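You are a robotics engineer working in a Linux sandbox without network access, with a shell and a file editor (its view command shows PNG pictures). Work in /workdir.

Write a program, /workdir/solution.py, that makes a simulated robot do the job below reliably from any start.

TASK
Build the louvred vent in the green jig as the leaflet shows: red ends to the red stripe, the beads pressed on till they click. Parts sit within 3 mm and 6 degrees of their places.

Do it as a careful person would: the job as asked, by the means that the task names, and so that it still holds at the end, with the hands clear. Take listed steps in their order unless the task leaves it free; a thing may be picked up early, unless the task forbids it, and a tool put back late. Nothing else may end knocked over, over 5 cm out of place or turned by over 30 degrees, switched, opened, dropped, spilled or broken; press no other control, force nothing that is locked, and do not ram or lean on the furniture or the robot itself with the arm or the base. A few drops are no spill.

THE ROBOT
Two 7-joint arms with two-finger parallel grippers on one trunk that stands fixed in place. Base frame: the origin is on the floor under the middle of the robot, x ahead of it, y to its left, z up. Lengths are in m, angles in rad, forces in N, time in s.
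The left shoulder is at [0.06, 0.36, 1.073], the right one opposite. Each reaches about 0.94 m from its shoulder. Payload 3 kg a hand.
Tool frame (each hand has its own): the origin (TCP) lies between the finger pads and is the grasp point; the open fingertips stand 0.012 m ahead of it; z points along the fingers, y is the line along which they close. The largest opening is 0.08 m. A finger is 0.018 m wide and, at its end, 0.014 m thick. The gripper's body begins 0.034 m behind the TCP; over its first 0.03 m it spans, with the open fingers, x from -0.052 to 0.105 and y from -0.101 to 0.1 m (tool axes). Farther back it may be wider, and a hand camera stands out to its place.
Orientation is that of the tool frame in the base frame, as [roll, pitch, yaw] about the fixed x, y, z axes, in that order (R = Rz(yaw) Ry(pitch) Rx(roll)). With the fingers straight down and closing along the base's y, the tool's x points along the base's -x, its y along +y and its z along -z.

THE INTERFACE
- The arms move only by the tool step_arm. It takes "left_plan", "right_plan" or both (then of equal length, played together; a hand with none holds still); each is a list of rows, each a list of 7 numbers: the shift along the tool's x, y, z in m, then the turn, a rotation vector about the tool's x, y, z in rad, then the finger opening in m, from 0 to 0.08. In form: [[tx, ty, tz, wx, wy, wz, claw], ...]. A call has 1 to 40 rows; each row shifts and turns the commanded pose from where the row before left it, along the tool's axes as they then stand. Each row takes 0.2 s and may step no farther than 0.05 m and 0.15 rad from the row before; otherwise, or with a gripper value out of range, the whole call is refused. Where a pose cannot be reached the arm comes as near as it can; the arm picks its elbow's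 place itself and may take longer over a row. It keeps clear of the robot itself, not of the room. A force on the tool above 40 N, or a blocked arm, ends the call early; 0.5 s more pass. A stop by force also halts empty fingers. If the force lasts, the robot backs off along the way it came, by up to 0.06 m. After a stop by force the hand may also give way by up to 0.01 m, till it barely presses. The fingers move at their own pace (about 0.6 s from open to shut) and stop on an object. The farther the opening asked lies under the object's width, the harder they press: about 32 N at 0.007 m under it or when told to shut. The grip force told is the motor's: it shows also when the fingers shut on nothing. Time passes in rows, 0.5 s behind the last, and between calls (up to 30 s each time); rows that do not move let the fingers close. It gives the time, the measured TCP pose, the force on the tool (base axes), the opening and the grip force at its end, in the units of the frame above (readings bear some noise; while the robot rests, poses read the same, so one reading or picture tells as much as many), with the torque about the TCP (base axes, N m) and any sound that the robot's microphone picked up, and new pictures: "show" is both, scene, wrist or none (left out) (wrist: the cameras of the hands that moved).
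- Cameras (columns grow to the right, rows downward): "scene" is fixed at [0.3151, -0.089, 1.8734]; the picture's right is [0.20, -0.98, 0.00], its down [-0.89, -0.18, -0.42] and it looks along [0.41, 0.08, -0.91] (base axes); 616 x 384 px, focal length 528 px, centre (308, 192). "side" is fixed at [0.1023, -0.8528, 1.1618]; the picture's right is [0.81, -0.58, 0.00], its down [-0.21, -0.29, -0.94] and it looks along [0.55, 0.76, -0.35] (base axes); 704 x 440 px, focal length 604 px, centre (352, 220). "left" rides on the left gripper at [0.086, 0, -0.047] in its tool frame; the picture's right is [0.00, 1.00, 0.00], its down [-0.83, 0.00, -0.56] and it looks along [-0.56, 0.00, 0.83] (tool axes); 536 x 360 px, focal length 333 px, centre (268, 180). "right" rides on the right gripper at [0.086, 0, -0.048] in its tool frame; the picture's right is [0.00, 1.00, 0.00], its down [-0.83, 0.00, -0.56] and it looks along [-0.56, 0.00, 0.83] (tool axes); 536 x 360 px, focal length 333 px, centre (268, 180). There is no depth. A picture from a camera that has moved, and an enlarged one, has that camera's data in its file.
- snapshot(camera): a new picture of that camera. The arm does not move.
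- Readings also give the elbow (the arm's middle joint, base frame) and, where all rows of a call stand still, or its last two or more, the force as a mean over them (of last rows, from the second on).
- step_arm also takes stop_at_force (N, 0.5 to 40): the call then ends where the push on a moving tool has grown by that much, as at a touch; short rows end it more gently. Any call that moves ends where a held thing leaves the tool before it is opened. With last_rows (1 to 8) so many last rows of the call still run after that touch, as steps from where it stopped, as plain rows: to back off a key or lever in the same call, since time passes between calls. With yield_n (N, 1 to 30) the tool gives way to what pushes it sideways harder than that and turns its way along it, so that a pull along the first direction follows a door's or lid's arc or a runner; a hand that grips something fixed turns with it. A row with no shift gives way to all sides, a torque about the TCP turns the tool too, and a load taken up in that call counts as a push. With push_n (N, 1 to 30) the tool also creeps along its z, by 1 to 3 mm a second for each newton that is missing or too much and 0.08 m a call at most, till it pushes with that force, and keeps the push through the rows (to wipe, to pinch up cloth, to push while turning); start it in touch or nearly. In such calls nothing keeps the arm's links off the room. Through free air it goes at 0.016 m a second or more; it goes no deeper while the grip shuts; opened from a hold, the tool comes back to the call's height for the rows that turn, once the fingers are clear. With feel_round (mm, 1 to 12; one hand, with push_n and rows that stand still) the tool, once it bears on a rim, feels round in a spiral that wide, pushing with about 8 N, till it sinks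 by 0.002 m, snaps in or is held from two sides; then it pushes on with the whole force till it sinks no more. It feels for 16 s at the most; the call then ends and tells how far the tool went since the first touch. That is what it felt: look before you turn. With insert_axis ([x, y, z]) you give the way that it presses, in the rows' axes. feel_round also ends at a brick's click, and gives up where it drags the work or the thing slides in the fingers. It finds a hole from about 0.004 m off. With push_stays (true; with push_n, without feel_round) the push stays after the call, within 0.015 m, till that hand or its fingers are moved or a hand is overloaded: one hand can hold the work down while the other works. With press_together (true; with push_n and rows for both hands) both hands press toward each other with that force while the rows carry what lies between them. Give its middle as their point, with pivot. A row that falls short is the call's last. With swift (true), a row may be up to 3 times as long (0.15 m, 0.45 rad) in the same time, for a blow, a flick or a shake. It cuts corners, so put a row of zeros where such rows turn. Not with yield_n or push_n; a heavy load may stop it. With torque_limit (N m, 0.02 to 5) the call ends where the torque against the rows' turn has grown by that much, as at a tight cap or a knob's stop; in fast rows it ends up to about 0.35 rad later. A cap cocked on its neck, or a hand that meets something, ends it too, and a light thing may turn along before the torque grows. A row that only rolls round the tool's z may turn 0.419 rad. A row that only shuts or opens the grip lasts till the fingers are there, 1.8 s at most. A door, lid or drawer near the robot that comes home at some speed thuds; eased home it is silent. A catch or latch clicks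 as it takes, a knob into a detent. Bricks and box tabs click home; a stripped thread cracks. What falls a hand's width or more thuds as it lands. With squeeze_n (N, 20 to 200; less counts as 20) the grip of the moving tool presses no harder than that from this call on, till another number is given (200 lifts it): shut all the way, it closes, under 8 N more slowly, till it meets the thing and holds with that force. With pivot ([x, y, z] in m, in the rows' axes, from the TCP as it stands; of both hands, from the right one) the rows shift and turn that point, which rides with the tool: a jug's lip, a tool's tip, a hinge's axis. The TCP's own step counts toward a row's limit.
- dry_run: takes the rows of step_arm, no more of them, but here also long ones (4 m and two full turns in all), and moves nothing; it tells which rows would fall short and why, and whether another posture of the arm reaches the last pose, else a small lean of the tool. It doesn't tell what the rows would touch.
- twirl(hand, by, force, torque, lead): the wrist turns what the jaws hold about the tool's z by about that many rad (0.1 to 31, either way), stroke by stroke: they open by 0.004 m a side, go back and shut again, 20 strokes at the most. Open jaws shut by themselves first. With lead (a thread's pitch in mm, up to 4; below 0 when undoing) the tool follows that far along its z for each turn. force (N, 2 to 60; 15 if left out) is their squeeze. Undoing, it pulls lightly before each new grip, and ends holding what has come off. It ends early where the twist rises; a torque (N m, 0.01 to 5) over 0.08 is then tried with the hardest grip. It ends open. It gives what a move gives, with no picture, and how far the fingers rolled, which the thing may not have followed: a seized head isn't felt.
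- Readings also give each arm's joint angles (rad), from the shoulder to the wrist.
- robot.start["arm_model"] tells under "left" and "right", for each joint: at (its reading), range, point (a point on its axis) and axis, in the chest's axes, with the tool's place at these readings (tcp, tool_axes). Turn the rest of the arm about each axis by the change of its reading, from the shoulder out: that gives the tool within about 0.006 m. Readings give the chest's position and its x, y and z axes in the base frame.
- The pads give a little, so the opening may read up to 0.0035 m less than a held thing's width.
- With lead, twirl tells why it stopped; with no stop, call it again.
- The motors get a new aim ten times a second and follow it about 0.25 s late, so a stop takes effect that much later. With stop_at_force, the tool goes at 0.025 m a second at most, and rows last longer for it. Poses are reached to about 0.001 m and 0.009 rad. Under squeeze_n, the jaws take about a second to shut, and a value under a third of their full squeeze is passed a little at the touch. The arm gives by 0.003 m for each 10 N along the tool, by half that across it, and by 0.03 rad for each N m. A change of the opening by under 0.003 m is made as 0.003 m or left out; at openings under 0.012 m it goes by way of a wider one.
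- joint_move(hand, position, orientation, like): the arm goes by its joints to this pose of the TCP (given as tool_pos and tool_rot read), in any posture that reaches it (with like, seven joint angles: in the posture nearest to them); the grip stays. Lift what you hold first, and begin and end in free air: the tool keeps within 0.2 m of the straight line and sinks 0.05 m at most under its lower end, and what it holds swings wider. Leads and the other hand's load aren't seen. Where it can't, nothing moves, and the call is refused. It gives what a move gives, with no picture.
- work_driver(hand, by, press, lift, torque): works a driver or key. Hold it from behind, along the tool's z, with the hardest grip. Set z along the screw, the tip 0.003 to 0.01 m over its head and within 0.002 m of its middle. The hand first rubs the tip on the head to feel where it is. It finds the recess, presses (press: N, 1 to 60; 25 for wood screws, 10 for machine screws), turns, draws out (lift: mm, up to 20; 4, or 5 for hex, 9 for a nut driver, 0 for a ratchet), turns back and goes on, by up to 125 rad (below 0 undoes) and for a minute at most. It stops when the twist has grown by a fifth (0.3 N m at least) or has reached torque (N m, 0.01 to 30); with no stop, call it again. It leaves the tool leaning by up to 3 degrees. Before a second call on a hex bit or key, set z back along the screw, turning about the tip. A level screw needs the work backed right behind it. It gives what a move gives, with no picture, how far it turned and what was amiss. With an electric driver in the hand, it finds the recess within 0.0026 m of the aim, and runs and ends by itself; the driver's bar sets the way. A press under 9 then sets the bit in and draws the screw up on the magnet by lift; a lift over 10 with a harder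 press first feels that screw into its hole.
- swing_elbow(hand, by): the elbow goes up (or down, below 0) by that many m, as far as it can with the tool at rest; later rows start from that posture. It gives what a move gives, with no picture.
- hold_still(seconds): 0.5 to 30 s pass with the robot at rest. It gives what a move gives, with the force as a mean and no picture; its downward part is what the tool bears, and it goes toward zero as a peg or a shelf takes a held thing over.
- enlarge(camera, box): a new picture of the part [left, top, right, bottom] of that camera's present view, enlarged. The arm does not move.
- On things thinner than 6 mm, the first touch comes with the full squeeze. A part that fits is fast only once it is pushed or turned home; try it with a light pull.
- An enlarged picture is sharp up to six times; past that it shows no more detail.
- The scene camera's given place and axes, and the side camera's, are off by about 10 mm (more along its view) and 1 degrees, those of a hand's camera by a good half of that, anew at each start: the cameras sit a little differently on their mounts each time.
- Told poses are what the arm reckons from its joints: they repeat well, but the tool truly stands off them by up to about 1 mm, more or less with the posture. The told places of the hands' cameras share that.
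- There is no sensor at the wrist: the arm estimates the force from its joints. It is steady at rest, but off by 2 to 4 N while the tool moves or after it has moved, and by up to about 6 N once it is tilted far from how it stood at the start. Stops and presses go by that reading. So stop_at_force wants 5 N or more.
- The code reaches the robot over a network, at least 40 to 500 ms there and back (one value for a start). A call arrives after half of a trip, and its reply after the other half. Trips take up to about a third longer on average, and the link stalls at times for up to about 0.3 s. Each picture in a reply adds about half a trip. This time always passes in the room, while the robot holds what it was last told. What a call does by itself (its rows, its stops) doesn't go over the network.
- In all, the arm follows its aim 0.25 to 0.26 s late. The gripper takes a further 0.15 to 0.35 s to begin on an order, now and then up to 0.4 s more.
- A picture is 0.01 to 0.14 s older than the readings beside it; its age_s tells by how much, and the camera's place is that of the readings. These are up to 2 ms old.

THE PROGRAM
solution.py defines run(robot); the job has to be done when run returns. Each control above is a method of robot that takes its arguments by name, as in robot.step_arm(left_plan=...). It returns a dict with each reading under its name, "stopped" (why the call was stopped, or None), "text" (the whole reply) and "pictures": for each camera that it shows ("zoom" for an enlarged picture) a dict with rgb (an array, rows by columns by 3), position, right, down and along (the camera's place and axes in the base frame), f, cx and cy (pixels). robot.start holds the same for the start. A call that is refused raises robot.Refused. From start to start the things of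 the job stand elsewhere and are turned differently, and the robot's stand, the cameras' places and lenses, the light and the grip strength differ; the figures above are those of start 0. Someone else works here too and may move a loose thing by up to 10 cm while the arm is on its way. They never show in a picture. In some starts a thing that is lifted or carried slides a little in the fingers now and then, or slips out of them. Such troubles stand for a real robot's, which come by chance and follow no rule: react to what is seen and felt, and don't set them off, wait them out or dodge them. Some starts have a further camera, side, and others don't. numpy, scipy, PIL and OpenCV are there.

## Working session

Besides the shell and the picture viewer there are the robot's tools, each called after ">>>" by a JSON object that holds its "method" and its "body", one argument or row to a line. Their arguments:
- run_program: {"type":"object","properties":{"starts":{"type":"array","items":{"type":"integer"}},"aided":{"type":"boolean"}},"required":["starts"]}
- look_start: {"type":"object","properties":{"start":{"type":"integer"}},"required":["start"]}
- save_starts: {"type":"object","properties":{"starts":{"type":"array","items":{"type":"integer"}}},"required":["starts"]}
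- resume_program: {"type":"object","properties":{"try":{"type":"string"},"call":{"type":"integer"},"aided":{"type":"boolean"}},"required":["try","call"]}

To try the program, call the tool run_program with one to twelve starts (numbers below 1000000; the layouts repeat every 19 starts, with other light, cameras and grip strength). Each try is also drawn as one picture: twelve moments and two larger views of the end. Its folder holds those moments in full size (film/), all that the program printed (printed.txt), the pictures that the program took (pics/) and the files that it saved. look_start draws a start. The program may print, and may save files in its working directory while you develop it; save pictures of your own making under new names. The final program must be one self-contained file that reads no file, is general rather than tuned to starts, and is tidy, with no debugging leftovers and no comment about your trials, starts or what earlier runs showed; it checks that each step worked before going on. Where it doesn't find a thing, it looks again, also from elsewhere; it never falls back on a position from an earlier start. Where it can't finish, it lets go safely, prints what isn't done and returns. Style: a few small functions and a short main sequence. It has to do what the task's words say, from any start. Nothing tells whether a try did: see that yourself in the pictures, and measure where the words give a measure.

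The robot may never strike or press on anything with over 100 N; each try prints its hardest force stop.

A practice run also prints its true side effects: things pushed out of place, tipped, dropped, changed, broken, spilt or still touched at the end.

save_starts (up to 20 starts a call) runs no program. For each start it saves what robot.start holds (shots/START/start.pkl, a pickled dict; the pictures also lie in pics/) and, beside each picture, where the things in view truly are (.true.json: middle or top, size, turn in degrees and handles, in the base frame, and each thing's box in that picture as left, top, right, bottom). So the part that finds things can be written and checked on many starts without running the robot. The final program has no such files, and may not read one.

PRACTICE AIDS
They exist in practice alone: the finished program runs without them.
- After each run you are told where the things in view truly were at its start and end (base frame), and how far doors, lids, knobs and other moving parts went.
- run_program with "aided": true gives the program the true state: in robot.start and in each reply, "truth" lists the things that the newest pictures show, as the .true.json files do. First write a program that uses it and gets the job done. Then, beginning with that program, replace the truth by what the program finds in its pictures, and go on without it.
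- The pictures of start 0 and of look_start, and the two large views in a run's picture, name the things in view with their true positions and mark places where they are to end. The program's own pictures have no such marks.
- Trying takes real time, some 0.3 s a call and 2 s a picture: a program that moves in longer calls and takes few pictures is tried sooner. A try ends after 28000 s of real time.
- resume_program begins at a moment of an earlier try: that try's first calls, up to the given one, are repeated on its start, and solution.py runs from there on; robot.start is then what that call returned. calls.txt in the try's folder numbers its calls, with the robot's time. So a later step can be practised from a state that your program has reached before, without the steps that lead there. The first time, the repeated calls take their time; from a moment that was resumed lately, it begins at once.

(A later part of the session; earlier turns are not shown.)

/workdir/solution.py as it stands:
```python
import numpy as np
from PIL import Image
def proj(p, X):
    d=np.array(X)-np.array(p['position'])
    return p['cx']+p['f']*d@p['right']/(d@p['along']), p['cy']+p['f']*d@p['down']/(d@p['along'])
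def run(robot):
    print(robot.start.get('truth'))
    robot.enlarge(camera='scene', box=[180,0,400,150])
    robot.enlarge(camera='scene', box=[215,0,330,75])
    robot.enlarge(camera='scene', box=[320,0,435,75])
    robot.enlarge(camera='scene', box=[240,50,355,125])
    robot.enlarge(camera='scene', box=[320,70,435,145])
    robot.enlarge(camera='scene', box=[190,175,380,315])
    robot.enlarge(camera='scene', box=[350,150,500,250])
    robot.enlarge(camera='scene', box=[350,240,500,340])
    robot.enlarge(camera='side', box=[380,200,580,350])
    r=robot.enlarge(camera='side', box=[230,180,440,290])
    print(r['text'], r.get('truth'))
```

>>> {"method": "run_program", "body": {
  "starts": [0],
  "aided": true
}}

```text
start 0: the program ran to its end; ended at 3 s after 10 calls; force stops 0; side effects: none; picture: runs/003_start0/film.png
truly, at the start (base frame, m): near stile middle [0.811, -0.19, 0.751], turned -170.0 degrees; far stile middle [0.755, -0.275, 0.751], turned 1.0 degrees; end rail middle [0.906, 0.091, 0.747], turned 36.0 degrees; end rail middle [0.81, 0.398, 0.747], turned -30.0 degrees; louvre slat middle [0.655, 0.455, 0.751], turned -90.0 degrees; louvre slat middle [0.655, 0.419, 0.751], turned -90.0 degrees; louvre slat middle [0.655, 0.383, 0.751], turned -90.0 degrees; louvre slat middle [0.655, 0.347, 0.751], turned -90.0 degrees; louvre slat middle [0.655, 0.311, 0.751], turned -90.0 degrees; louvre slat middle [0.655, 0.275, 0.751], turned -90.0 degrees; face bead middle [0.72, -0.322, 0.728], turned 0.0 degrees; face bead middle [0.788, -0.459, 0.728], turned 36.0 degrees
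truly, at the end (base frame, m): near stile middle [0.811, -0.19, 0.751], turned -170.0 degrees; far stile middle [0.755, -0.275, 0.751], turned 1.0 degrees; end rail middle [0.906, 0.091, 0.747], turned 36.0 degrees; end rail middle [0.81, 0.398, 0.747], turned -30.0 degrees; louvre slat middle [0.655, 0.455, 0.751], turned -90.0 degrees; louvre slat middle [0.655, 0.419, 0.751], turned -90.0 degrees; louvre slat middle [0.655, 0.383, 0.751], turned -90.0 degrees; louvre slat middle [0.655, 0.347, 0.751], turned -90.0 degrees; louvre slat middle [0.655, 0.311, 0.751], turned -90.0 degrees; louvre slat middle [0.655, 0.275, 0.751], turned -90.0 degrees; face bead middle [0.72, -0.322, 0.728], turned 0.0 degrees; face bead middle [0.788, -0.459, 0.728], turned 36.0 degrees
'tilt': 0, 'foot_top_z': [0.728, 0.775]}, {'name': 'louvre slat', 'centre': [0.655, 0.347, 0.751], 'size': [0.006, 0.167, 0.047], 'yaw': -90.0, 'tilt': 0, 'foot_top_z': [0.728, 0.775]}, {'name': 'louvre slat', 'centre': [0.655, 0.311, 0.751], 'size': [0.006, 0.167, 0.047], 'yaw': -90.0, 'tilt': 0, 'foot_top_z': [0.728, 0.775]}, {'name': 'louvre slat', 'centre': [0.655, 0.275, 0.751], 'size': [0.006, 0.167, 0.047], 'yaw': -90.0, 'tilt': 0, 'foot_top_z': [0.728, 0.775]}, {'name': 'face bead', 'centre': [0.72, -0.322, 0.728], 'size': [0.3, 0.032, 0.013], 'yaw': 0.0, 'tilt': 0, 'foot_top_z': [0.722, 0.735]}, {'name': 'face bead', 'centre': [0.788, -0.459, 0.728], 'size': [0.3, 0.032, 0.013], 'yaw': 36.0, 'tilt': 0, 'foot_top_z': [0.722, 0.735]}]
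3.35 times; it has an f, cx and cy of its own [{'name': 'near stile', 'centre': [0.811, -0.19, 0.751], 'size': [0.3, 0.022, 0.059], 'yaw': -170.0, 'tilt': 0, 'foot_top_z': [0.722, 0.781]}, {'name': 'far stile', 'centre': [0.755, -0.275, 0.751], 'size': [0.3, 0.022, 0.059], 'yaw': 1.0, 'tilt': 0, 'foot_top_z': [0.722, 0.781]}, {'name': 'end rail', 'centre': [0.906, 0.091, 0.747], 'size': [0.016, 0.169, 0.05], 'yaw': 36.0, 'tilt': 0, 'foot_top_z': [0.722, 0.772]}, {'name': 'end rail', 'centre': [0.81, 0.398, 0.747], 'size': [0.016, 0.169, 0.05], 'yaw': -30.0, 'tilt': 0, 'foot_top_z': [0.722, 0.772]}, {'name': 'louvre slat', 'centre': [0.655, 0.455, 0.751], 'size': [0.006, 0.167, 0.047], 'yaw': -90.0, 'tilt': 0, 'foot_top_z': [0.728, 0.775]}, {'name': 'louvre slat', 'centre': [0.655, 0.419, 0.751], 'size': [0.006, 0.167, 0.047], 'yaw': -90.0, 'tilt': 0, 'foot_top_z': [0.728, 0.775]}, {'name': 'louvre slat', 'centre': [0.655, 0.383, 0.751], 'size': [0.006, 0.167, 0.047], 'yaw': -90.0, 'tilt': 0, 'foot_top_z': [0.728, 0.775]}, {'name': 'louvre slat', 'centre': [0.655, 0.347, 0.751], 'size': [0.006, 0.167, 0.047], 'yaw': -90.0, 'tilt': 0, 'foot_top_z': [0.728, 0.775]}, {'name': 'louvre slat', 'centre': [0.655, 0.311, 0.751], 'size': [0.006, 0.167, 0.047], 'yaw': -90.0, 'tilt': 0, 'foot_top_z': [0.728, 0.775]}, {'name': 'louvre slat', 'centre': [0.655, 0.275, 0.751], 'size': [0.006, 0.167, 0.047], 'yaw': -90.0, 'tilt': 0, 'foot_top_z': [0.728, 0.775]}, {'name': 'face bead', 'centre': [0.72, -0.322, 0.728], 'size': [0.3, 0.032, 0.013], 'yaw': 0.0, 'tilt': 0, 'foot_top_z': [0.722, 0.735]}, {'name': 'face bead', 'centre': [0.788, -0.459, 0.728], 'size': [0.3, 0.032, 0.013], 'yaw': 36.0, 'tilt': 0, 'foot_top_z': [0.722, 0.735]}]
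```

```bash
cd /workdir; ls runs/003_start0 runs/003_start0/pics; cat runs/003_start0/calls.txt; cat runs/003_start0/pics/001*.json; cat > mont.py <<'E'
import sys
from PIL import Image
def mont(files,out,cols=2):
    ims=[Image.open(f).convert('RGB') if isinstance(f,str) else Image.fromarray(f) for f in files]
    w=max(i.width for i in ims);h=max(i.height for i in ims)
    rows=(len(ims)+cols-1)//cols
    W=Image.new('RGB',(w*cols,h*rows))
    for k,i in enumerate(ims): W.paste(i,(w*(k%cols),h*(k//cols)))
    W.save(out)
if __name__=='__main__':
    mont(sys.argv[3:],sys.argv[1],int(sys.argv[2]))
E
python3 mont.py pics/a.png 2 runs/003_start0/pics/00[2-5]*.png;  python3 mont.py pics/b.png 2 runs/003_start0/pics/00[6-9]*.png
```

```text
runs/003_start0:
calls.txt
film
film.png
pics
printed.txt
solution.py

runs/003_start0/pics:
000_left.json
000_left.png
000_right.json
000_right.png
000_scene.json
000_scene.png
000_side.json
000_side.png
001_zoom.json
001_zoom.png
002_zoom.json
002_zoom.png
003_zoom.json
003_zoom.png
004_zoom.json
004_zoom.png
005_zoom.json
005_zoom.png
006_zoom.json
006_zoom.png
007_zoom.json
007_zoom.png
008_zoom.json
008_zoom.png
009_zoom.json
009_zoom.png
010_zoom.json
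010_zoom.png
1 0.1 s enlarge
2 0.4 s enlarge
3 0.7 s enlarge
4 1.0 s enlarge
5 1.3 s enlarge
6 1.6 s enlarge
7 1.9 s enlarge
8 2.2 s enlarge
9 2.5 s enlarge
10 2.8 s enlarge
{"position": [0.3151, -0.089, 1.8734], "right": [0.1967, -0.9805, 0.0], "down": [-0.8905, -0.1786, -0.4184], "along": [0.4103, 0.0823, -0.9082], "f": 1350.4, "cx": 354.1, "cy": 491.5, "age_s": 0.024}
```

View /workdir/pics/a.png

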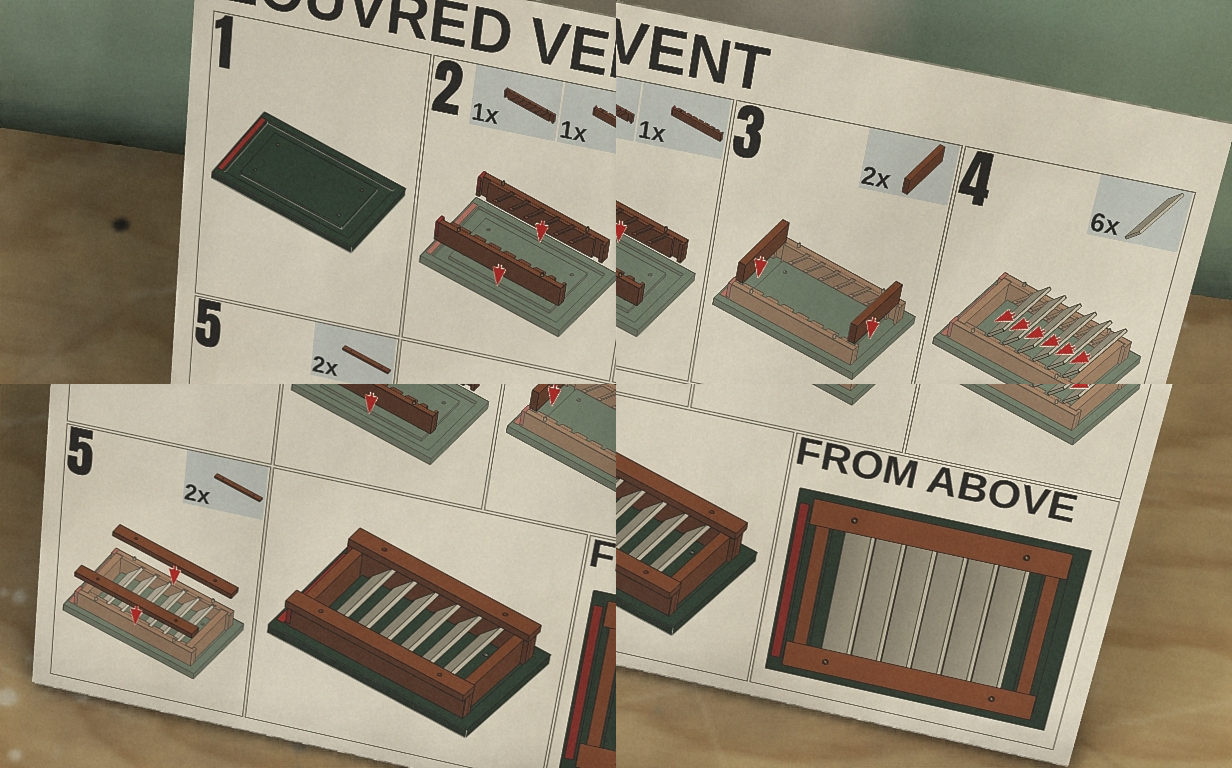

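View /workdir/pics/b.png

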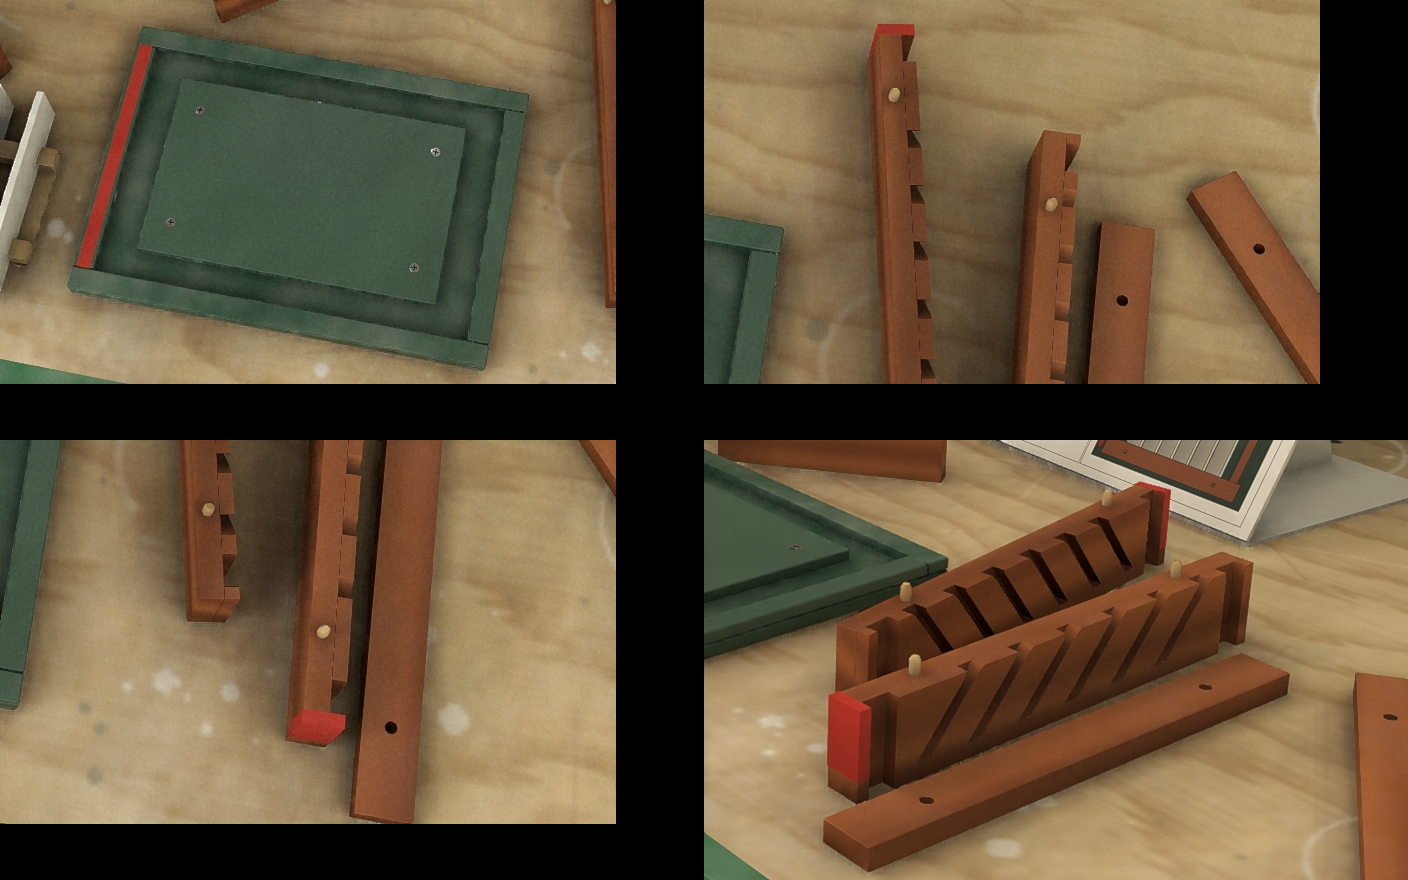

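```bash
cd /workdir; mkdir -p dev; cat > dev/base0.py <<'E'
import numpy as np, pickle
from scipy.spatial.transform import Rotation as Rot
np.set_printoptions(precision=4,suppress=True,linewidth=200)
def pose(R=np.eye(3), p=(0,0,0)):
    T=np.eye(4);T[:3,:3]=R;T[:3,3]=p;return T
def rot(ax,deg): return Rot.from_euler(ax,deg,degrees=True).as_matrix()
DOWN=np.diag([-1.,1,-1])
def tool(r,h): return pose(Rot.from_euler('xyz',r[h+'_tool_rot']).as_matrix(), r[h+'_tool_pos'])
def rows(A,B,claw,step=0.045,turn=0.14):
    rv=Rot.from_matrix(A[:3,:3].T@B[:3,:3]).as_rotvec(); d=B[:3,3]-A[:3,3]
    n=int(max(1,np.ceil(np.linalg.norm(d)/step),np.ceil(np.linalg.norm(rv)/turn)))
    out=[];R=A[:3,:3]
    for i in range(n):
        out.append([*(R.T@d/n),*(rv/n),claw]); R=R@Rot.from_rotvec(rv/n).as_matrix()
    return [[float(x) for x in r] for r in out]
LOG=[]
class H:
    def __init__(s,robot,h): s.robot=robot;s.h=h;s.T=tool(robot.start,h);s.claw=0.08;s.r=robot.start
    def go(s,p,R,claw=None,show=None,step=0.045,**kw):
        if claw is not None: s.claw=claw
        B=pose(R,p)
        if show: kw['show']=show
        r=s.robot.step_arm(**{s.h+'_plan':rows(s.T,B,s.claw,step)},**kw)
        M=tool(r,s.h); s.r=r
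        print(s.h,'to',np.array(p),'err mm',(M[:3,3]-B[:3,3])*1000,'deg',np.degrees(Rot.from_matrix(M[:3,:3]@B[:3,:3].T).as_rotvec()),r['stopped'],r[s.h+'_contact_force'],r[s.h+'_finger_gap'],r[s.h+'_joint angles'],r['time_s'])
        s.T=B if not r['stopped'] else M
        return r
    def look(s,target,R,dist,zoom=()):
        cam=np.array([0.086,0,-0.047]);al=np.array([-0.56,0,0.828])
        p=np.array(target)-R@(cam+al*dist)
        s.go(p,R)
        return s.snap(zoom)
    def snap(s,zoom=()):
        r=s.robot.snapshot(camera=s.h)
        LOG.append(dict(h=s.h,T=tool(s.r,s.h),pic=r['pictures'][s.h]))
        for b in zoom:
            z=s.robot.enlarge(camera=s.h,box=list(b)); LOG.append(dict(h=s.h,T=tool(s.r,s.h),pic=z['pictures']['zoom'],zoom=b))
        return r
E
cat dev/base0.py > solution.py; cat >> solution.py <<'E'
def run(robot):
    L=H(robot,'left');R=H(robot,'right')
    J=(0.71,0.03,0.74)
    R.look(J,rot('y',20)@DOWN,0.33)
    print(R.r['text'])
    r=R.look(J,DOWN,0.30); print(r.keys(), r['text'])
    R.look(J,rot('z',60)@DOWN,0.30)
    R.look(J,rot('z',60)@rot('y',20)@DOWN,0.30)
    R.look((0.64,-0.06,0.74),rot('z',45)@DOWN,0.16)
    R.look((0.755,-0.275,0.76),rot('z',90)@DOWN,0.25)
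    R.look((0.755,-0.275,0.76),rot('z',90)@rot('y',-20)@DOWN,0.25)
    R.look((0.66,-0.275,0.76),rot('z',90)@DOWN,0.16)
    R.look((0.755,-0.275,0.76),rot('z',0)@DOWN,0.25)
    R.go((0.45,-0.45,1.0),DOWN)
    L.look(J,DOWN,0.30)
    L.look(J,rot('z',-60)@DOWN,0.30)
    L.look((0.655,0.365,0.76),rot('z',0)@DOWN,0.22)
    L.look((0.655,0.42,0.76),rot('z',-90)@DOWN,0.22)
    L.look((0.655,0.42,0.76),rot('z',-90)@rot('y',-20)@DOWN,0.22)
    L.look((0.81,0.398,0.76),rot('z',0)@DOWN,0.22)
    L.go((0.6,0.3,0.95),DOWN,claw=0.0); L.snap()
    L.go((0.6,0.3,0.95),DOWN,claw=0.03); L.snap()
    pickle.dump(LOG,open('log1.pkl','wb'))
E
```

```text
(no output)
```

>>> {"method": "run_program", "body": {
  "starts": [0]
}}

```text
start 0: the program ran to its end; ended at 51 s after 35 calls; force stops 0; side effects: none; picture: runs/004_start0/film.png
truly, at the start (base frame, m): near stile middle [0.811, -0.19, 0.751], turned -170.0 degrees; far stile middle [0.755, -0.275, 0.751], turned 1.0 degrees; end rail middle [0.906, 0.091, 0.747], turned 36.0 degrees; end rail middle [0.81, 0.398, 0.747], turned -30.0 degrees; louvre slat middle [0.655, 0.455, 0.751], turned -90.0 degrees; louvre slat middle [0.655, 0.419, 0.751], turned -90.0 degrees; louvre slat middle [0.655, 0.383, 0.751], turned -90.0 degrees; louvre slat middle [0.655, 0.347, 0.751], turned -90.0 degrees; louvre slat middle [0.655, 0.311, 0.751], turned -90.0 degrees; louvre slat middle [0.655, 0.275, 0.751], turned -90.0 degrees; face bead middle [0.72, -0.322, 0.728], turned 0.0 degrees; face bead middle [0.788, -0.459, 0.728], turned 36.0 degrees
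truly, at the end (base frame, m): near stile middle [0.811, -0.19, 0.751], turned -170.0 degrees; far stile middle [0.755, -0.275, 0.751], turned 1.0 degrees; end rail middle [0.906, 0.091, 0.747], turned 36.0 degrees; end rail middle [0.81, 0.398, 0.747], turned -30.0 degrees; louvre slat middle [0.655, 0.455, 0.751], turned -90.0 degrees; louvre slat middle [0.655, 0.419, 0.751], turned -90.0 degrees; louvre slat middle [0.655, 0.383, 0.751], turned -90.0 degrees; louvre slat middle [0.655, 0.347, 0.751], turned -90.0 degrees; louvre slat middle [0.655, 0.311, 0.751], turned -90.0 degrees; louvre slat middle [0.655, 0.275, 0.751], turned -90.0 degrees; face bead middle [0.72, -0.322, 0.728], turned 0.0 degrees; face bead middle [0.788, -0.459, 0.728], turned 36.0 degrees
.0, -0.4] 0.08 [0.506, 1.201, 0.269, 0.417, -0.408, 1.847, -0.45] 11.3
right to [ 0.6375 -0.0625  0.8255] err mm [ -5.7544 -16.6544   1.42  ] deg [ 0.016  -0.5507 -0.1048] None [-1.0, -1.7, 0.0] 0.08 [0.222, 0.621, 0.246, 1.876, -0.239, 0.663, -0.173] 13.9
right to [ 0.755 -0.329  0.92 ] err mm [ -6.4 -16.4   3.2] deg [ 0.1163 -0.4919  0.3889] None [-0.1, -0.6, -1.1] 0.08 [-0.278, 0.609, 0.356, 1.628, -0.248, 0.941, -1.412] 16.3
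right to [ 0.755  -0.3805  0.8919] err mm [ -6.4    -15.5334   1.9183] deg [-0.0018 -0.5703  0.1818] None [0.9, -2.9, -0.4] 0.08 [-0.532, 0.719, 0.497, 1.6, 0.033, 0.927, -1.733] 18.7
right to [ 0.66   -0.2786  0.8455] err mm [ -5.7  -16.5    1.32] deg [-0.0019 -0.7215 -0.2981] None [-0.3, -0.9, -0.2] 0.08 [-0.22, 0.497, 0.33, 2.044, -0.269, 0.627, -1.276] 20.5
right to [ 0.701 -0.275  0.92 ] err mm [ -7.3 -16.3   1.5] deg [-0.2057 -0.5157  0.033 ] None [0.5, -0.8, -1.2] 0.08 [0.038, 0.436, 0.077, 1.873, -0.051, 0.827, 0.141] 24.7
right to [ 0.45 -0.45  1.  ] err mm [ -7.3 -16.3   0. ] deg [-0.0911 -0.5157  0.0335] None [1.0, 0.5, -2.0] 0.08 [-0.178, -0.365, -0.094, 2.656, -0.045, 0.841, -0.236] 28.1
left to [0.628  0.03   0.9414] err mm [ 0.1 -0.6  1.1] deg [0.2058 0.1147 0.0338] None [-1.2, -1.0, 0.2] 0.08 [0.262, 0.485, 0.3, 1.758, -0.175, 0.929, 0.635] 30.6
left to [0.669  0.101  0.9414] err mm [0.6    0.0859 0.6   ] deg [ 0.0456 -0.0791 -0.0799] None [-2.0, -1.6, 0.6] 0.08 [0.023, 0.518, 0.435, 1.738, -0.262, 0.941, -0.487] 33.2
left to [0.6178 0.365  0.8952] err mm [-0.1   0.1   0.64] deg [-0.0233 -0.2292  0.0339] None [-2.0, -1.8, 1.1] 0.08 [-0.187, 0.286, 0.176, 2.194, -0.08, 0.663, 0.045] 35.8
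left to [0.655  0.4572 0.8952] err mm [0.4  0.1  0.74] deg [ 0.2295  0.0905 -0.3892] None [-1.4, -1.5, 0.8] 0.08 [-0.538, 0.424, 0.391, 2.009, -0.237, 0.752, -1.581] 39.2
left to [0.655  0.5012 0.8743] err mm [ 0.2    -0.684  -0.1857] deg [ 0.1184 -0.0319  0.0233] None [-0.1, -0.1, -2.4] 0.08 [-0.784, 0.569, 0.52, 1.901, 0.079, 0.848, -1.946] 41.6
left to [0.7728 0.398  0.8952] err mm [ 0.1   0.   -0.36] deg [ 0.3205 -0.1143  0.0916] None [-2.4, -1.0, -0.9] 0.08 [-0.087, 0.702, 0.045, 1.501, -0.044, 0.939, -0.026] 45.0
left to [0.6  0.3  0.95] err mm [ 0.9 -0.2 -0.2] deg [0.2058 0.0002 0.0913] None [-1.2, -3.7, -1.7] 0.0 [0.01, 0.15, 0.101, 2.218, -0.026, 0.775, 0.131] 47.7
left to [0.6  0.3  0.95] err mm [-0.1 -0.3  0.8] deg [ 0.2059 -0.1144  0.0915] None [-1.0, -2.6, -1.5] 0.03 [0.01, 0.145, 0.101, 2.22, -0.026, 0.775, 0.131] 50.3
```

```bash
cd /workdir; head -c 2500 runs/004_start0/printed.txt; ls runs/004_start0 runs/004_start0/pics | tr '\n' ' '; cd runs/004_start0/pics; python3 ../../../mont.py /workdir/pics/a.png 3 $(ls 0*_right.png | tail -n +2)
```

```text
right to [0.6945 0.03   0.9864] err mm [ -7.437  -16.       1.5124] deg [-0.1936 -0.6341  0.1033] None [2.4, 0.7, -1.0] 0.08 [0.375, 1.127, 0.391, 0.501, -0.171, 1.834, 0.581] 4.0
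time_s: 4.0
left_tool_pos: [0.4369, 0.3752, 0.9778]
left_tool_rot: [3.141, 0.0, 3.14]
left_contact_force: [-0.8, -0.8, -0.5]
left_ft_torque: [-0.04, -0.1, -0.09]
left_finger_gap: 0.08
left_grip_force: 0.0
left_joint angles: [-0.084, -0.382, 0.045, 2.735, 0.024, 0.789, -0.061]
left_elbow: [0.019, 0.3531, 1.3971]
right_tool_pos: [0.6871, 0.014, 0.9879]
right_tool_rot: [-3.138, -0.338, -3.141]
right_contact_force: [2.4, 0.7, -1.0]
right_ft_torque: [-0.12, 0.32, -0.08]
right_finger_gap: 0.08
right_grip_force: 0.0
right_joint angles: [0.375, 1.127, 0.391, 0.501, -0.171, 1.834, 0.581]
right_elbow: [0.3451, -0.2139, 1.1398]
right hand out of reach, approached as far as the arm can: row 15 (row 15: the arm is stretched; short by 0.018 m and 0.017 rad)
right joints allow a turn about the tool's z of: [1.571, -4.189]
chest position: [-0.0001, -0.0001, 1.0731]
chest axes: [[1.0, 0.0001, 0.0001], [-0.0001, 1.0, 0.0001], [-0.0001, -0.0001, 1.0]]
right to [0.628  0.03   0.9414] err mm [ -6.6 -17.    1.3] deg [-0.263  -0.6876  0.0218] None [1.6, 1.1, -1.7] 0.08 [0.192, 0.557, 0.464, 1.686, -0.307, 0.962, 0.773] 6.1
dict_keys(['stopped', 'text', 'taken', 'pictures']) taken
right to [ 0.669  -0.041   0.9414] err mm [ -7.3    -16.2859   1.5   ] deg [ 0.1433 -0.7834  0.0199] None [1.8, -0.7, -1.2] 0.08 [-0.049, 0.592, 0.607, 1.688, -0.401, 0.974, -0.342] 8.7
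right to [0.7059 0.0229 0.9573] err mm [ -8.714  -17.3229   1.8003] deg [-0.0847 -0.6106 -0.0001] None [1.4, -3.0, -0.4] 0.08 [0.506, 1.201, 0.269, 0.417, -0.408, 1.847, -0.45] 11.3
right to [ 0.6375 -0.0625  0.8255] err mm [ -5.7544 -16.6544   1.42  ] deg [ 0.016  -0.5507 -0.1048] None [-1.0, -1.7, 0.0] 0.08 [0.222, 0.621, 0.246, 1.876, -0.239, 0.663, -0.173] 13.9
right to [ 0.755 -0.329  0.92 ] err mm [ -6.4 -16.4   3.2] deg [ 0.1163 -0.4919  0.3889] None [-0.1, -0.6, -1.1] 0.08 [-0.278, 0.609, 0.356, 1.628, -0.248, 0.941, -1.412] 16.3
right to [ 0.755  -0.3805  0.8919] err mm [ -6.4    -15.5334   1.9183] deg [-0.0018 -0.5703  0.1818] None [0.9, -2.9, -0.4] 0.08 [-0.532, 0.719, 0.497, 1.6, 0.033, 0.927, -1.733] 18.7
right to [ 0.66   -0.2786  0.8455] err mm [ -5.7  -16.5    1.32] deg [-0.0019 -0.7215 -0.2981] None [-0.3, -0.9, -0.2] 0.08 [-0.22, 0.497, 0.33, 2.044, -0.269, 0.627, -1.276] 20.5
right to [ 0.701 -0.275  0.92 ] err mm [ -7.3 -16.runs/004_start0: calls.txt film film.png log1.pkl pics printed.txt solution.py  runs/004_start0/pics: 000_left.json 000_left.png 000_right.json 000_right.png 000_scene.json 000_scene.png 000_side.json 000_side.png 002_right.json 002_right.png 005_right.json 005_right.png 007_right.json 007_right.png 010_right.json 010_right.png 012_right.json 012_right.png 014_right.json 014_right.png 017_right.json 017_right.png 019_right.json 019_right.png 022_right.json 022_right.png 026_left.json 026_left.png 028_left.json 028_left.png 031_left.json 031_left.png 033_left.json 033_left.png 036_left.json 036_left.png 038_left.json 038_left.png 041_left.json 041_left.png 043_left.json 043_left.png 
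```

View /workdir/pics/a.png

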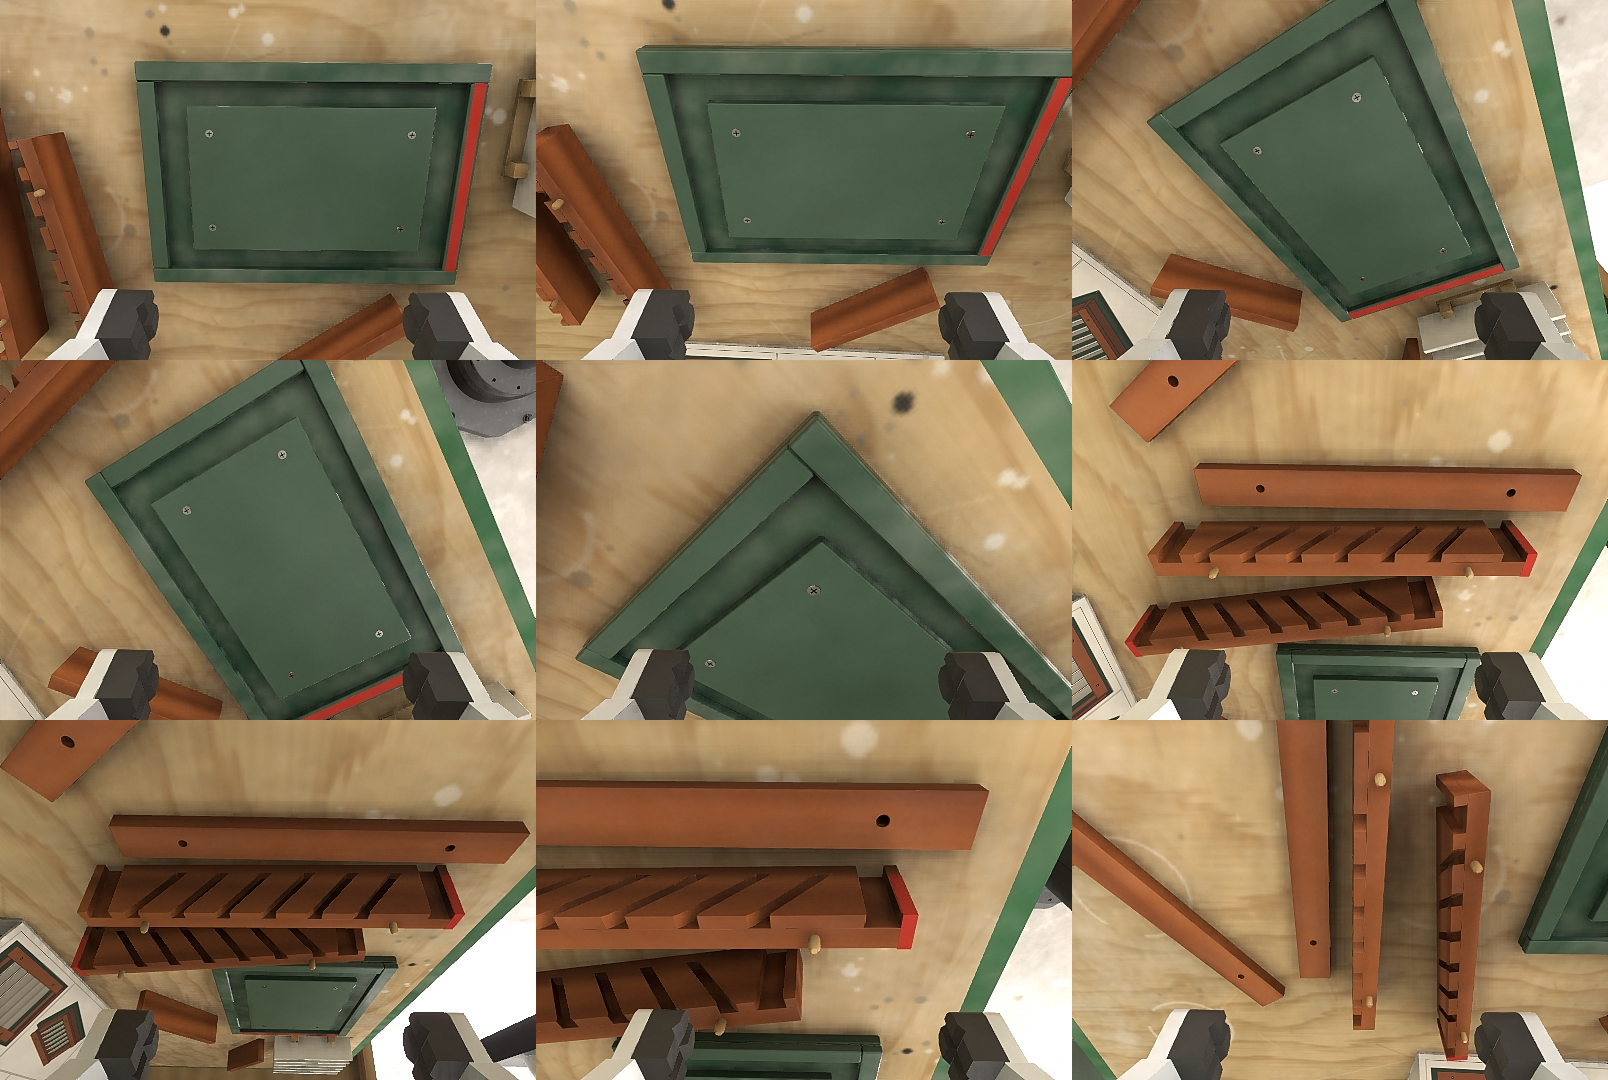

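```bash
cd /workdir/runs/004_start0/pics; python3 ../../../mont.py /workdir/pics/a.png 3 $(ls 0*_left.png | tail -n +4)
```

```text
(no output)
```

View /workdir/pics/a.png

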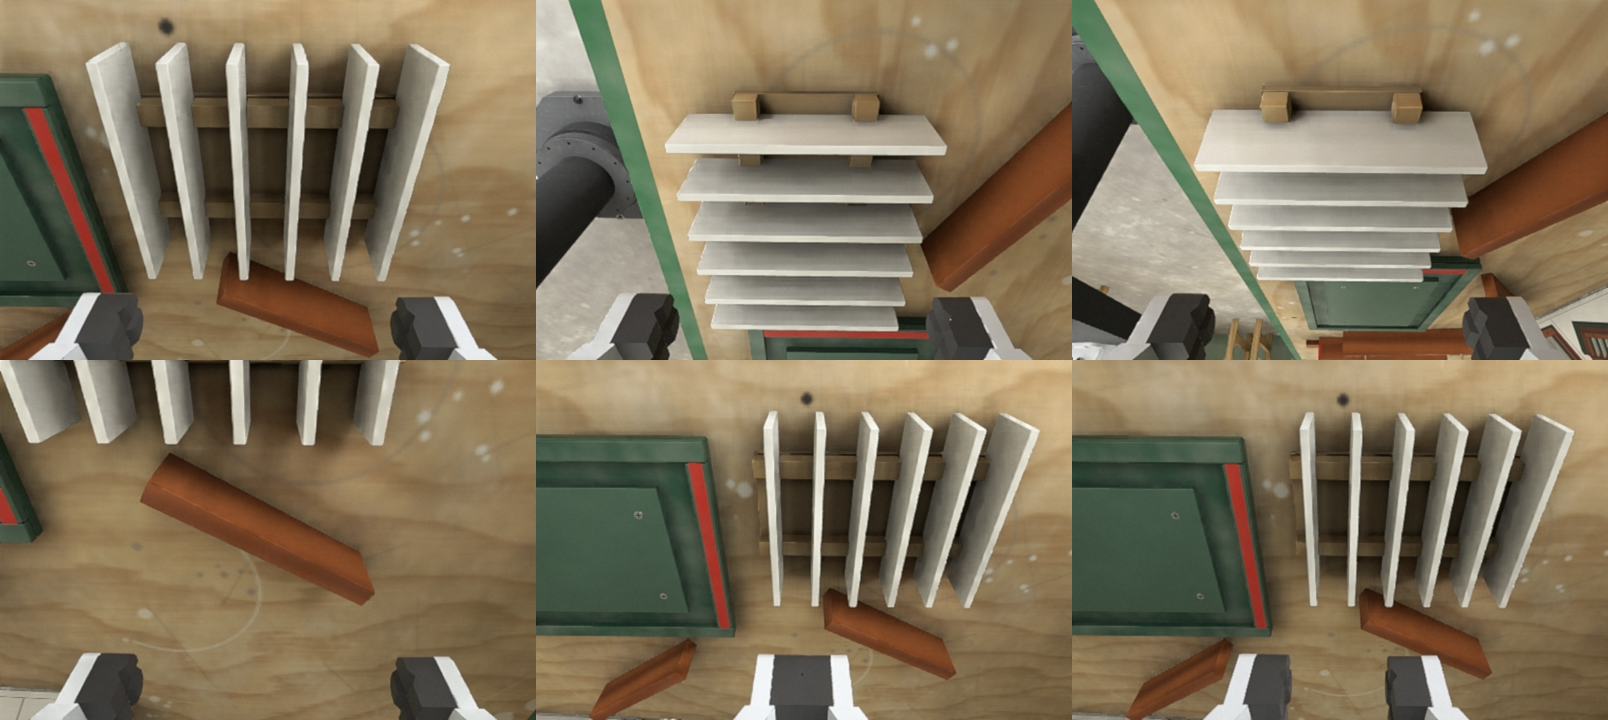

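```bash
cd /workdir; python3 - <<'E'
s=open('dev/base0.py').read()
s=s.replace("s.T=B if not r['stopped'] else M","s.T=B if not r['stopped'] and 'out of reach' not in r['text'] else M")
s+='''
def proj(p, X):
    d=np.array(X)-np.array(p['position'])
    return p['cx']+p['f']*(d@p['right'])/(d@p['along']), p['cy']+p['f']*(d@p['down'])/(d@p['along'])
QUAD=[(0,0,268,180),(268,0,536,180),(0,180,268,360),(268,180,536,360)]
'''
open('dev/base0.py','w').write(s)
E
cat dev/base0.py > solution.py; cat >> solution.py <<'E'
def run(robot):
    L=H(robot,'left');R=H(robot,'right')
    J=(0.70,0.03,0.74)
    R.look(J,DOWN,0.28,QUAD)
    R.look(J,rot('z',60)@DOWN,0.28,QUAD)
    R.look(J,rot('z',90)@rot('y',20)@DOWN,0.28,QUAD)
    R.look(J,rot('z',90)@rot('y',-25)@DOWN,0.26,QUAD)
    R.look(J,rot('z',0)@rot('y',-25)@DOWN,0.26,QUAD)
    R.look(J,rot('z',-50)@rot('y',-10)@DOWN,0.26,QUAD)
    R.look((0.64,-0.06,0.74),rot('z',45)@DOWN,0.16,QUAD)
    R.look((0.755,-0.275,0.76),rot('z',90)@DOWN,0.24,QUAD)
    R.look((0.755,-0.275,0.76),rot('z',90)@rot('y',-20)@DOWN,0.24,QUAD)
    R.look((0.68,-0.275,0.76),rot('z',90)@rot('y',-15)@DOWN,0.17,QUAD)
    R.look((0.82,-0.275,0.76),rot('z',90)@rot('y',-15)@DOWN,0.17,QUAD)
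    R.look((0.68,-0.275,0.76),rot('z',90)@rot('y',25)@DOWN,0.17,QUAD)
    R.look((0.70,-0.275,0.76),rot('z',0)@rot('y',10)@DOWN,0.2,QUAD)
    R.look((0.72,-0.275,0.76),rot('z',-70)@DOWN,0.24,QUAD)
    # look at the other gripper
    R.go((0.5,-0.25,1.0),DOWN)
    L.go((0.6,0.15,1.0),rot('z',90)@DOWN,claw=0.02)
    R.look((0.6,0.15,1.04),rot('z',90)@rot('y',-56)@DOWN,0.25,QUAD)
    L.go((0.6,0.2,1.0),rot('z',0)@DOWN,claw=0.02)
    R.snap(QUAD)
    pickle.dump(LOG,open('log2.pkl','wb'))
E
```

```text
(no output)
```

>>> {"method": "run_program", "body": {
  "starts": [0]
}}

```text
start 0: the program ran to its end; ended at 71 s after 98 calls; force stops 0; side effects: none; picture: runs/005_start0/film.png
truly, at the start (base frame, m): near stile middle [0.811, -0.19, 0.751], turned -170.0 degrees; far stile middle [0.755, -0.275, 0.751], turned 1.0 degrees; end rail middle [0.906, 0.091, 0.747], turned 36.0 degrees; end rail middle [0.81, 0.398, 0.747], turned -30.0 degrees; louvre slat middle [0.655, 0.455, 0.751], turned -90.0 degrees; louvre slat middle [0.655, 0.419, 0.751], turned -90.0 degrees; louvre slat middle [0.655, 0.383, 0.751], turned -90.0 degrees; louvre slat middle [0.655, 0.347, 0.751], turned -90.0 degrees; louvre slat middle [0.655, 0.311, 0.751], turned -90.0 degrees; louvre slat middle [0.655, 0.275, 0.751], turned -90.0 degrees; face bead middle [0.72, -0.322, 0.728], turned 0.0 degrees; face bead middle [0.788, -0.459, 0.728], turned 36.0 degrees
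truly, at the end (base frame, m): near stile middle [0.811, -0.19, 0.751], turned -170.0 degrees; far stile middle [0.755, -0.275, 0.751], turned 1.0 degrees; end rail middle [0.906, 0.091, 0.747], turned 36.0 degrees; end rail middle [0.81, 0.398, 0.747], turned -30.0 degrees; louvre slat middle [0.655, 0.455, 0.751], turned -90.0 degrees; louvre slat middle [0.655, 0.419, 0.751], turned -90.0 degrees; louvre slat middle [0.655, 0.383, 0.751], turned -90.0 degrees; louvre slat middle [0.655, 0.347, 0.751], turned -90.0 degrees; louvre slat middle [0.655, 0.311, 0.751], turned -90.0 degrees; louvre slat middle [0.655, 0.275, 0.751], turned -90.0 degrees; face bead middle [0.72, -0.322, 0.728], turned 0.0 degrees; face bead middle [0.788, -0.459, 0.728], turned 36.0 degrees
0.904, 1.74, -0.41, 0.67, -1.082] 14.2
right to [0.5749 0.03   0.8673] err mm [ 0.3341 -0.6     0.5746] deg [ 0.1866  0.0187 -0.1189] None [1.5, -2.0, -0.8] 0.08 [0.99, 0.511, -0.349, 2.075, -0.429, 0.267, 1.11] 19.0
right to [0.6435 0.0973 0.8954] err mm [-0.1886 -0.4476 -0.274 ] deg [-0.2824  0.0275 -0.032 ] None [0.4, -1.8, -1.3] 0.08 [0.899, 0.82, -0.274, 1.33, 0.026, 1.018, 1.567] 22.7
right to [ 0.6375 -0.0625  0.8255] err mm [-0.1544 -0.6544  0.12  ] deg [-0.1456  0.0163  0.1258] None [0.7, -0.3, 0.5] 0.08 [0.372, 0.642, 0.112, 1.817, -0.108, 0.691, -0.243] 27.3
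right to [ 0.755  -0.3234  0.9117] err mm [-0.6  -0.8   0.78] deg [0.2863 0.2061 0.1034] None [0.5, 0.2, -1.1] 0.08 [-0.129, 0.632, 0.216, 1.588, -0.15, 0.941, -1.436] 30.9
right to [ 0.755  -0.3724  0.886 ] err mm [-0.8     0.2724 -0.2164] deg [-0.0038  0.0319 -0.0574] None [-1.1, -0.8, 0.4] 0.08 [-0.391, 0.714, 0.37, 1.581, 0.138, 0.922, -1.756] 34.5
right to [ 0.68   -0.3082  0.8482] err mm [-0.7    -1.4466 -0.3841] deg [ 0.0118  0.0881 -0.3891] None [0.4, -1.5, 0.6] 0.08 [-0.316, 0.565, 0.368, 1.95, 0.11, 0.661, -1.653] 38.0
right to [ 0.82   -0.3082  0.8482] err mm [-0.1    -0.8466 -0.2841] deg [ 0.0117  0.1988 -0.073 ] None [-2.1, -1.9, -0.9] 0.08 [-0.183, 0.977, 0.302, 1.19, 0.016, 1.0, -1.588] 41.1
right to [ 0.68   -0.2437  0.8489] err mm [-0.9    -1.6867 -1.1635] deg [-0.2106 -0.2898 -0.0476] None [3.0, -0.4, 1.9] 0.08 [0.297, 0.613, -0.023, 1.789, -0.518, 0.934, -0.939] 45.0
right to [ 0.695  -0.275   0.8813] err mm [-0.4897 -0.1     0.5869] deg [-0.3155  0.1986  0.0901] None [0.0, -0.5, -0.6] 0.08 [0.218, 0.595, -0.103, 1.688, 0.087, 1.04, 0.075] 50.4
right to [ 0.7034 -0.2295  0.9117] err mm [-0.9462 -0.8811  0.48  ] deg [-0.3152 -0.1392 -0.1066] None [2.4, -2.2, -2.1] 0.08 [0.473, 0.524, -0.305, 1.785, 0.192, 0.862, 1.306] 54.5
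right to [ 0.5  -0.25  1.  ] err mm [-0.9 -0.3 -0.2] deg [ 0.0912 -0.2865 -0.0231] None [2.1, -1.7, -2.1] 0.08 [0.466, -0.195, -0.22, 2.485, -0.058, 0.843, 0.288] 58.5
left to [0.6  0.15 1.  ] err mm [-0.5 -0.2  0.9] deg [0.2284 0.321  0.2754] None [-0.4, -0.8, -0.4] 0.02 [0.01, 0.182, 0.375, 2.039, -0.084, 0.941, 2.005] 61.5
right to [ 0.6    -0.0128  1.0847] err mm [-0.5    -0.2576  0.1972] deg [0.0925 0.0132 0.2369] None [-1.1, -2.7, -4.2] 0.08 [0.846, 0.18, -0.48, 1.998, 1.281, 1.021, -1.948] 65.1
left to [0.6 0.2 1. ] err mm [-0.3 -0.5  0.9] deg [0.0233 0.1719 0.0233] None [0.3, -2.4, 0.4] 0.02 [-0.141, 0.136, 0.44, 2.101, -0.07, 0.922, 0.339] 69.7
```

```bash
cd /workdir; cat > dev/ld.py <<'E'
import pickle,numpy as np,cv2
from PIL import Image
import sys; sys.path.insert(0,'/workdir'); sys.path.insert(0,'/workdir/dev')
from mont import mont
from base0 import *
def views(f):
    L=pickle.load(open(f,'rb')); V=[]
    i=0
    while i<len(L):
        e=L[i]; zs=[]; i+=1
        while i<len(L) and 'zoom' in L[i]: zs.append(L[i]['pic']); i+=1
        p=dict(e['pic']); p['T']=e['T']; p['h']=e['h']; p['small']=p['rgb']
        if len(zs)==4:
            p['rgb']=np.vstack([np.hstack([zs[0]['rgb'],zs[1]['rgb']]),np.hstack([zs[2]['rgb'],zs[3]['rgb']])]); p['f']=zs[0]['f'];p['cx']=zs[0]['cx'];p['cy']=zs[0]['cy']
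            p['zs']=zs
        V.append(p)
    return V
E
cat > t.py <<'E'
from dev.ld import *
V=views('runs/005_start0/log2.pkl')
print([(z['f'],z['cx'],z['cy'],z['rgb'].shape,z['position']) for z in V[0]['zs']],V[0]['position'],V[0]['f'])
for v in V:
    C=pose(np.array([v['right'],v['down'],v['along']]).T,v['position']); M=np.linalg.inv(v['T'])@C
    print(M[:3,3]*1000,Rot.from_matrix(M[:3,:3]).as_euler('xyz',degrees=True),v['age_s'])
for i,v in enumerate(V): Image.fromarray(v['rgb']).save(f'pics/v{i}.png')
mont([V[14]['small'],V[15]['small']],'pics/a.png')
E
python3 t.py
```

```text
[(665.8, 536.0, 360.0, (360, 536, 3), array([0.5426, 0.0296, 0.9711])), (665.8, 0.0, 360.0, (360, 536, 3), array([0.5427, 0.0294, 0.9711])), (665.8, 536.0, 0.0, (360, 536, 3), array([0.5427, 0.0294, 0.9712])), (665.8, 0.0, 0.0, (360, 536, 3), array([0.5426, 0.0294, 0.9712]))] [0.5423 0.0305 0.9713] 665.8
[ 86.44     0.2502 -46.2425] [-34.1946   0.1325  89.895 ] 0.033
[ 85.6966   0.9076 -46.4004] [-34.1919   0.0135  90.1368] 0.04
[ 84.8636   0.1044 -45.9206] [-34.1915   0.0419  89.9235] 0.047
[ 86.6396  -0.2433 -46.1044] [-34.3974   0.161   90.0327] 0.048
[ 86.9137  -0.0866 -46.4513] [-34.1648  -0.0131  89.7857] 0.028
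[ 85.7644  -0.3832 -46.3163] [-34.1637  -0.0156  89.9788] 0.029
[ 85.7944   0.114  -46.5287] [-34.1675   0.0153  90.0919] 0.026
[ 86.3697   0.6213 -46.1305] [-34.1219  -0.0751  90.2572] 0.043
[ 85.8954   0.2112 -46.155 ] [-34.2363  -0.0164  90.0521] 0.02
[ 86.3443  -0.0134 -46.346 ] [-34.1766   0.0967  89.9503] 0.051
[ 86.4395   0.2561 -46.3708] [-34.1896  -0.1028  90.0326] 0.018
[ 85.5514   0.1555 -46.4898] [-34.1971   0.1209  89.9924] 0.042
[ 85.7612   0.086  -46.3485] [-34.1824  -0.0147  90.0494] 0.029
[ 85.7891   0.2174 -46.8155] [-34.0799  -0.14    90.0703] 0.036
[ 86.5727   0.3501 -46.8762] [-34.2228  -0.0544  90.1378] 0.035
[ 86.7954   0.5518 -47.2075] [-34.2115  -0.0954  90.1794] 0.022
```

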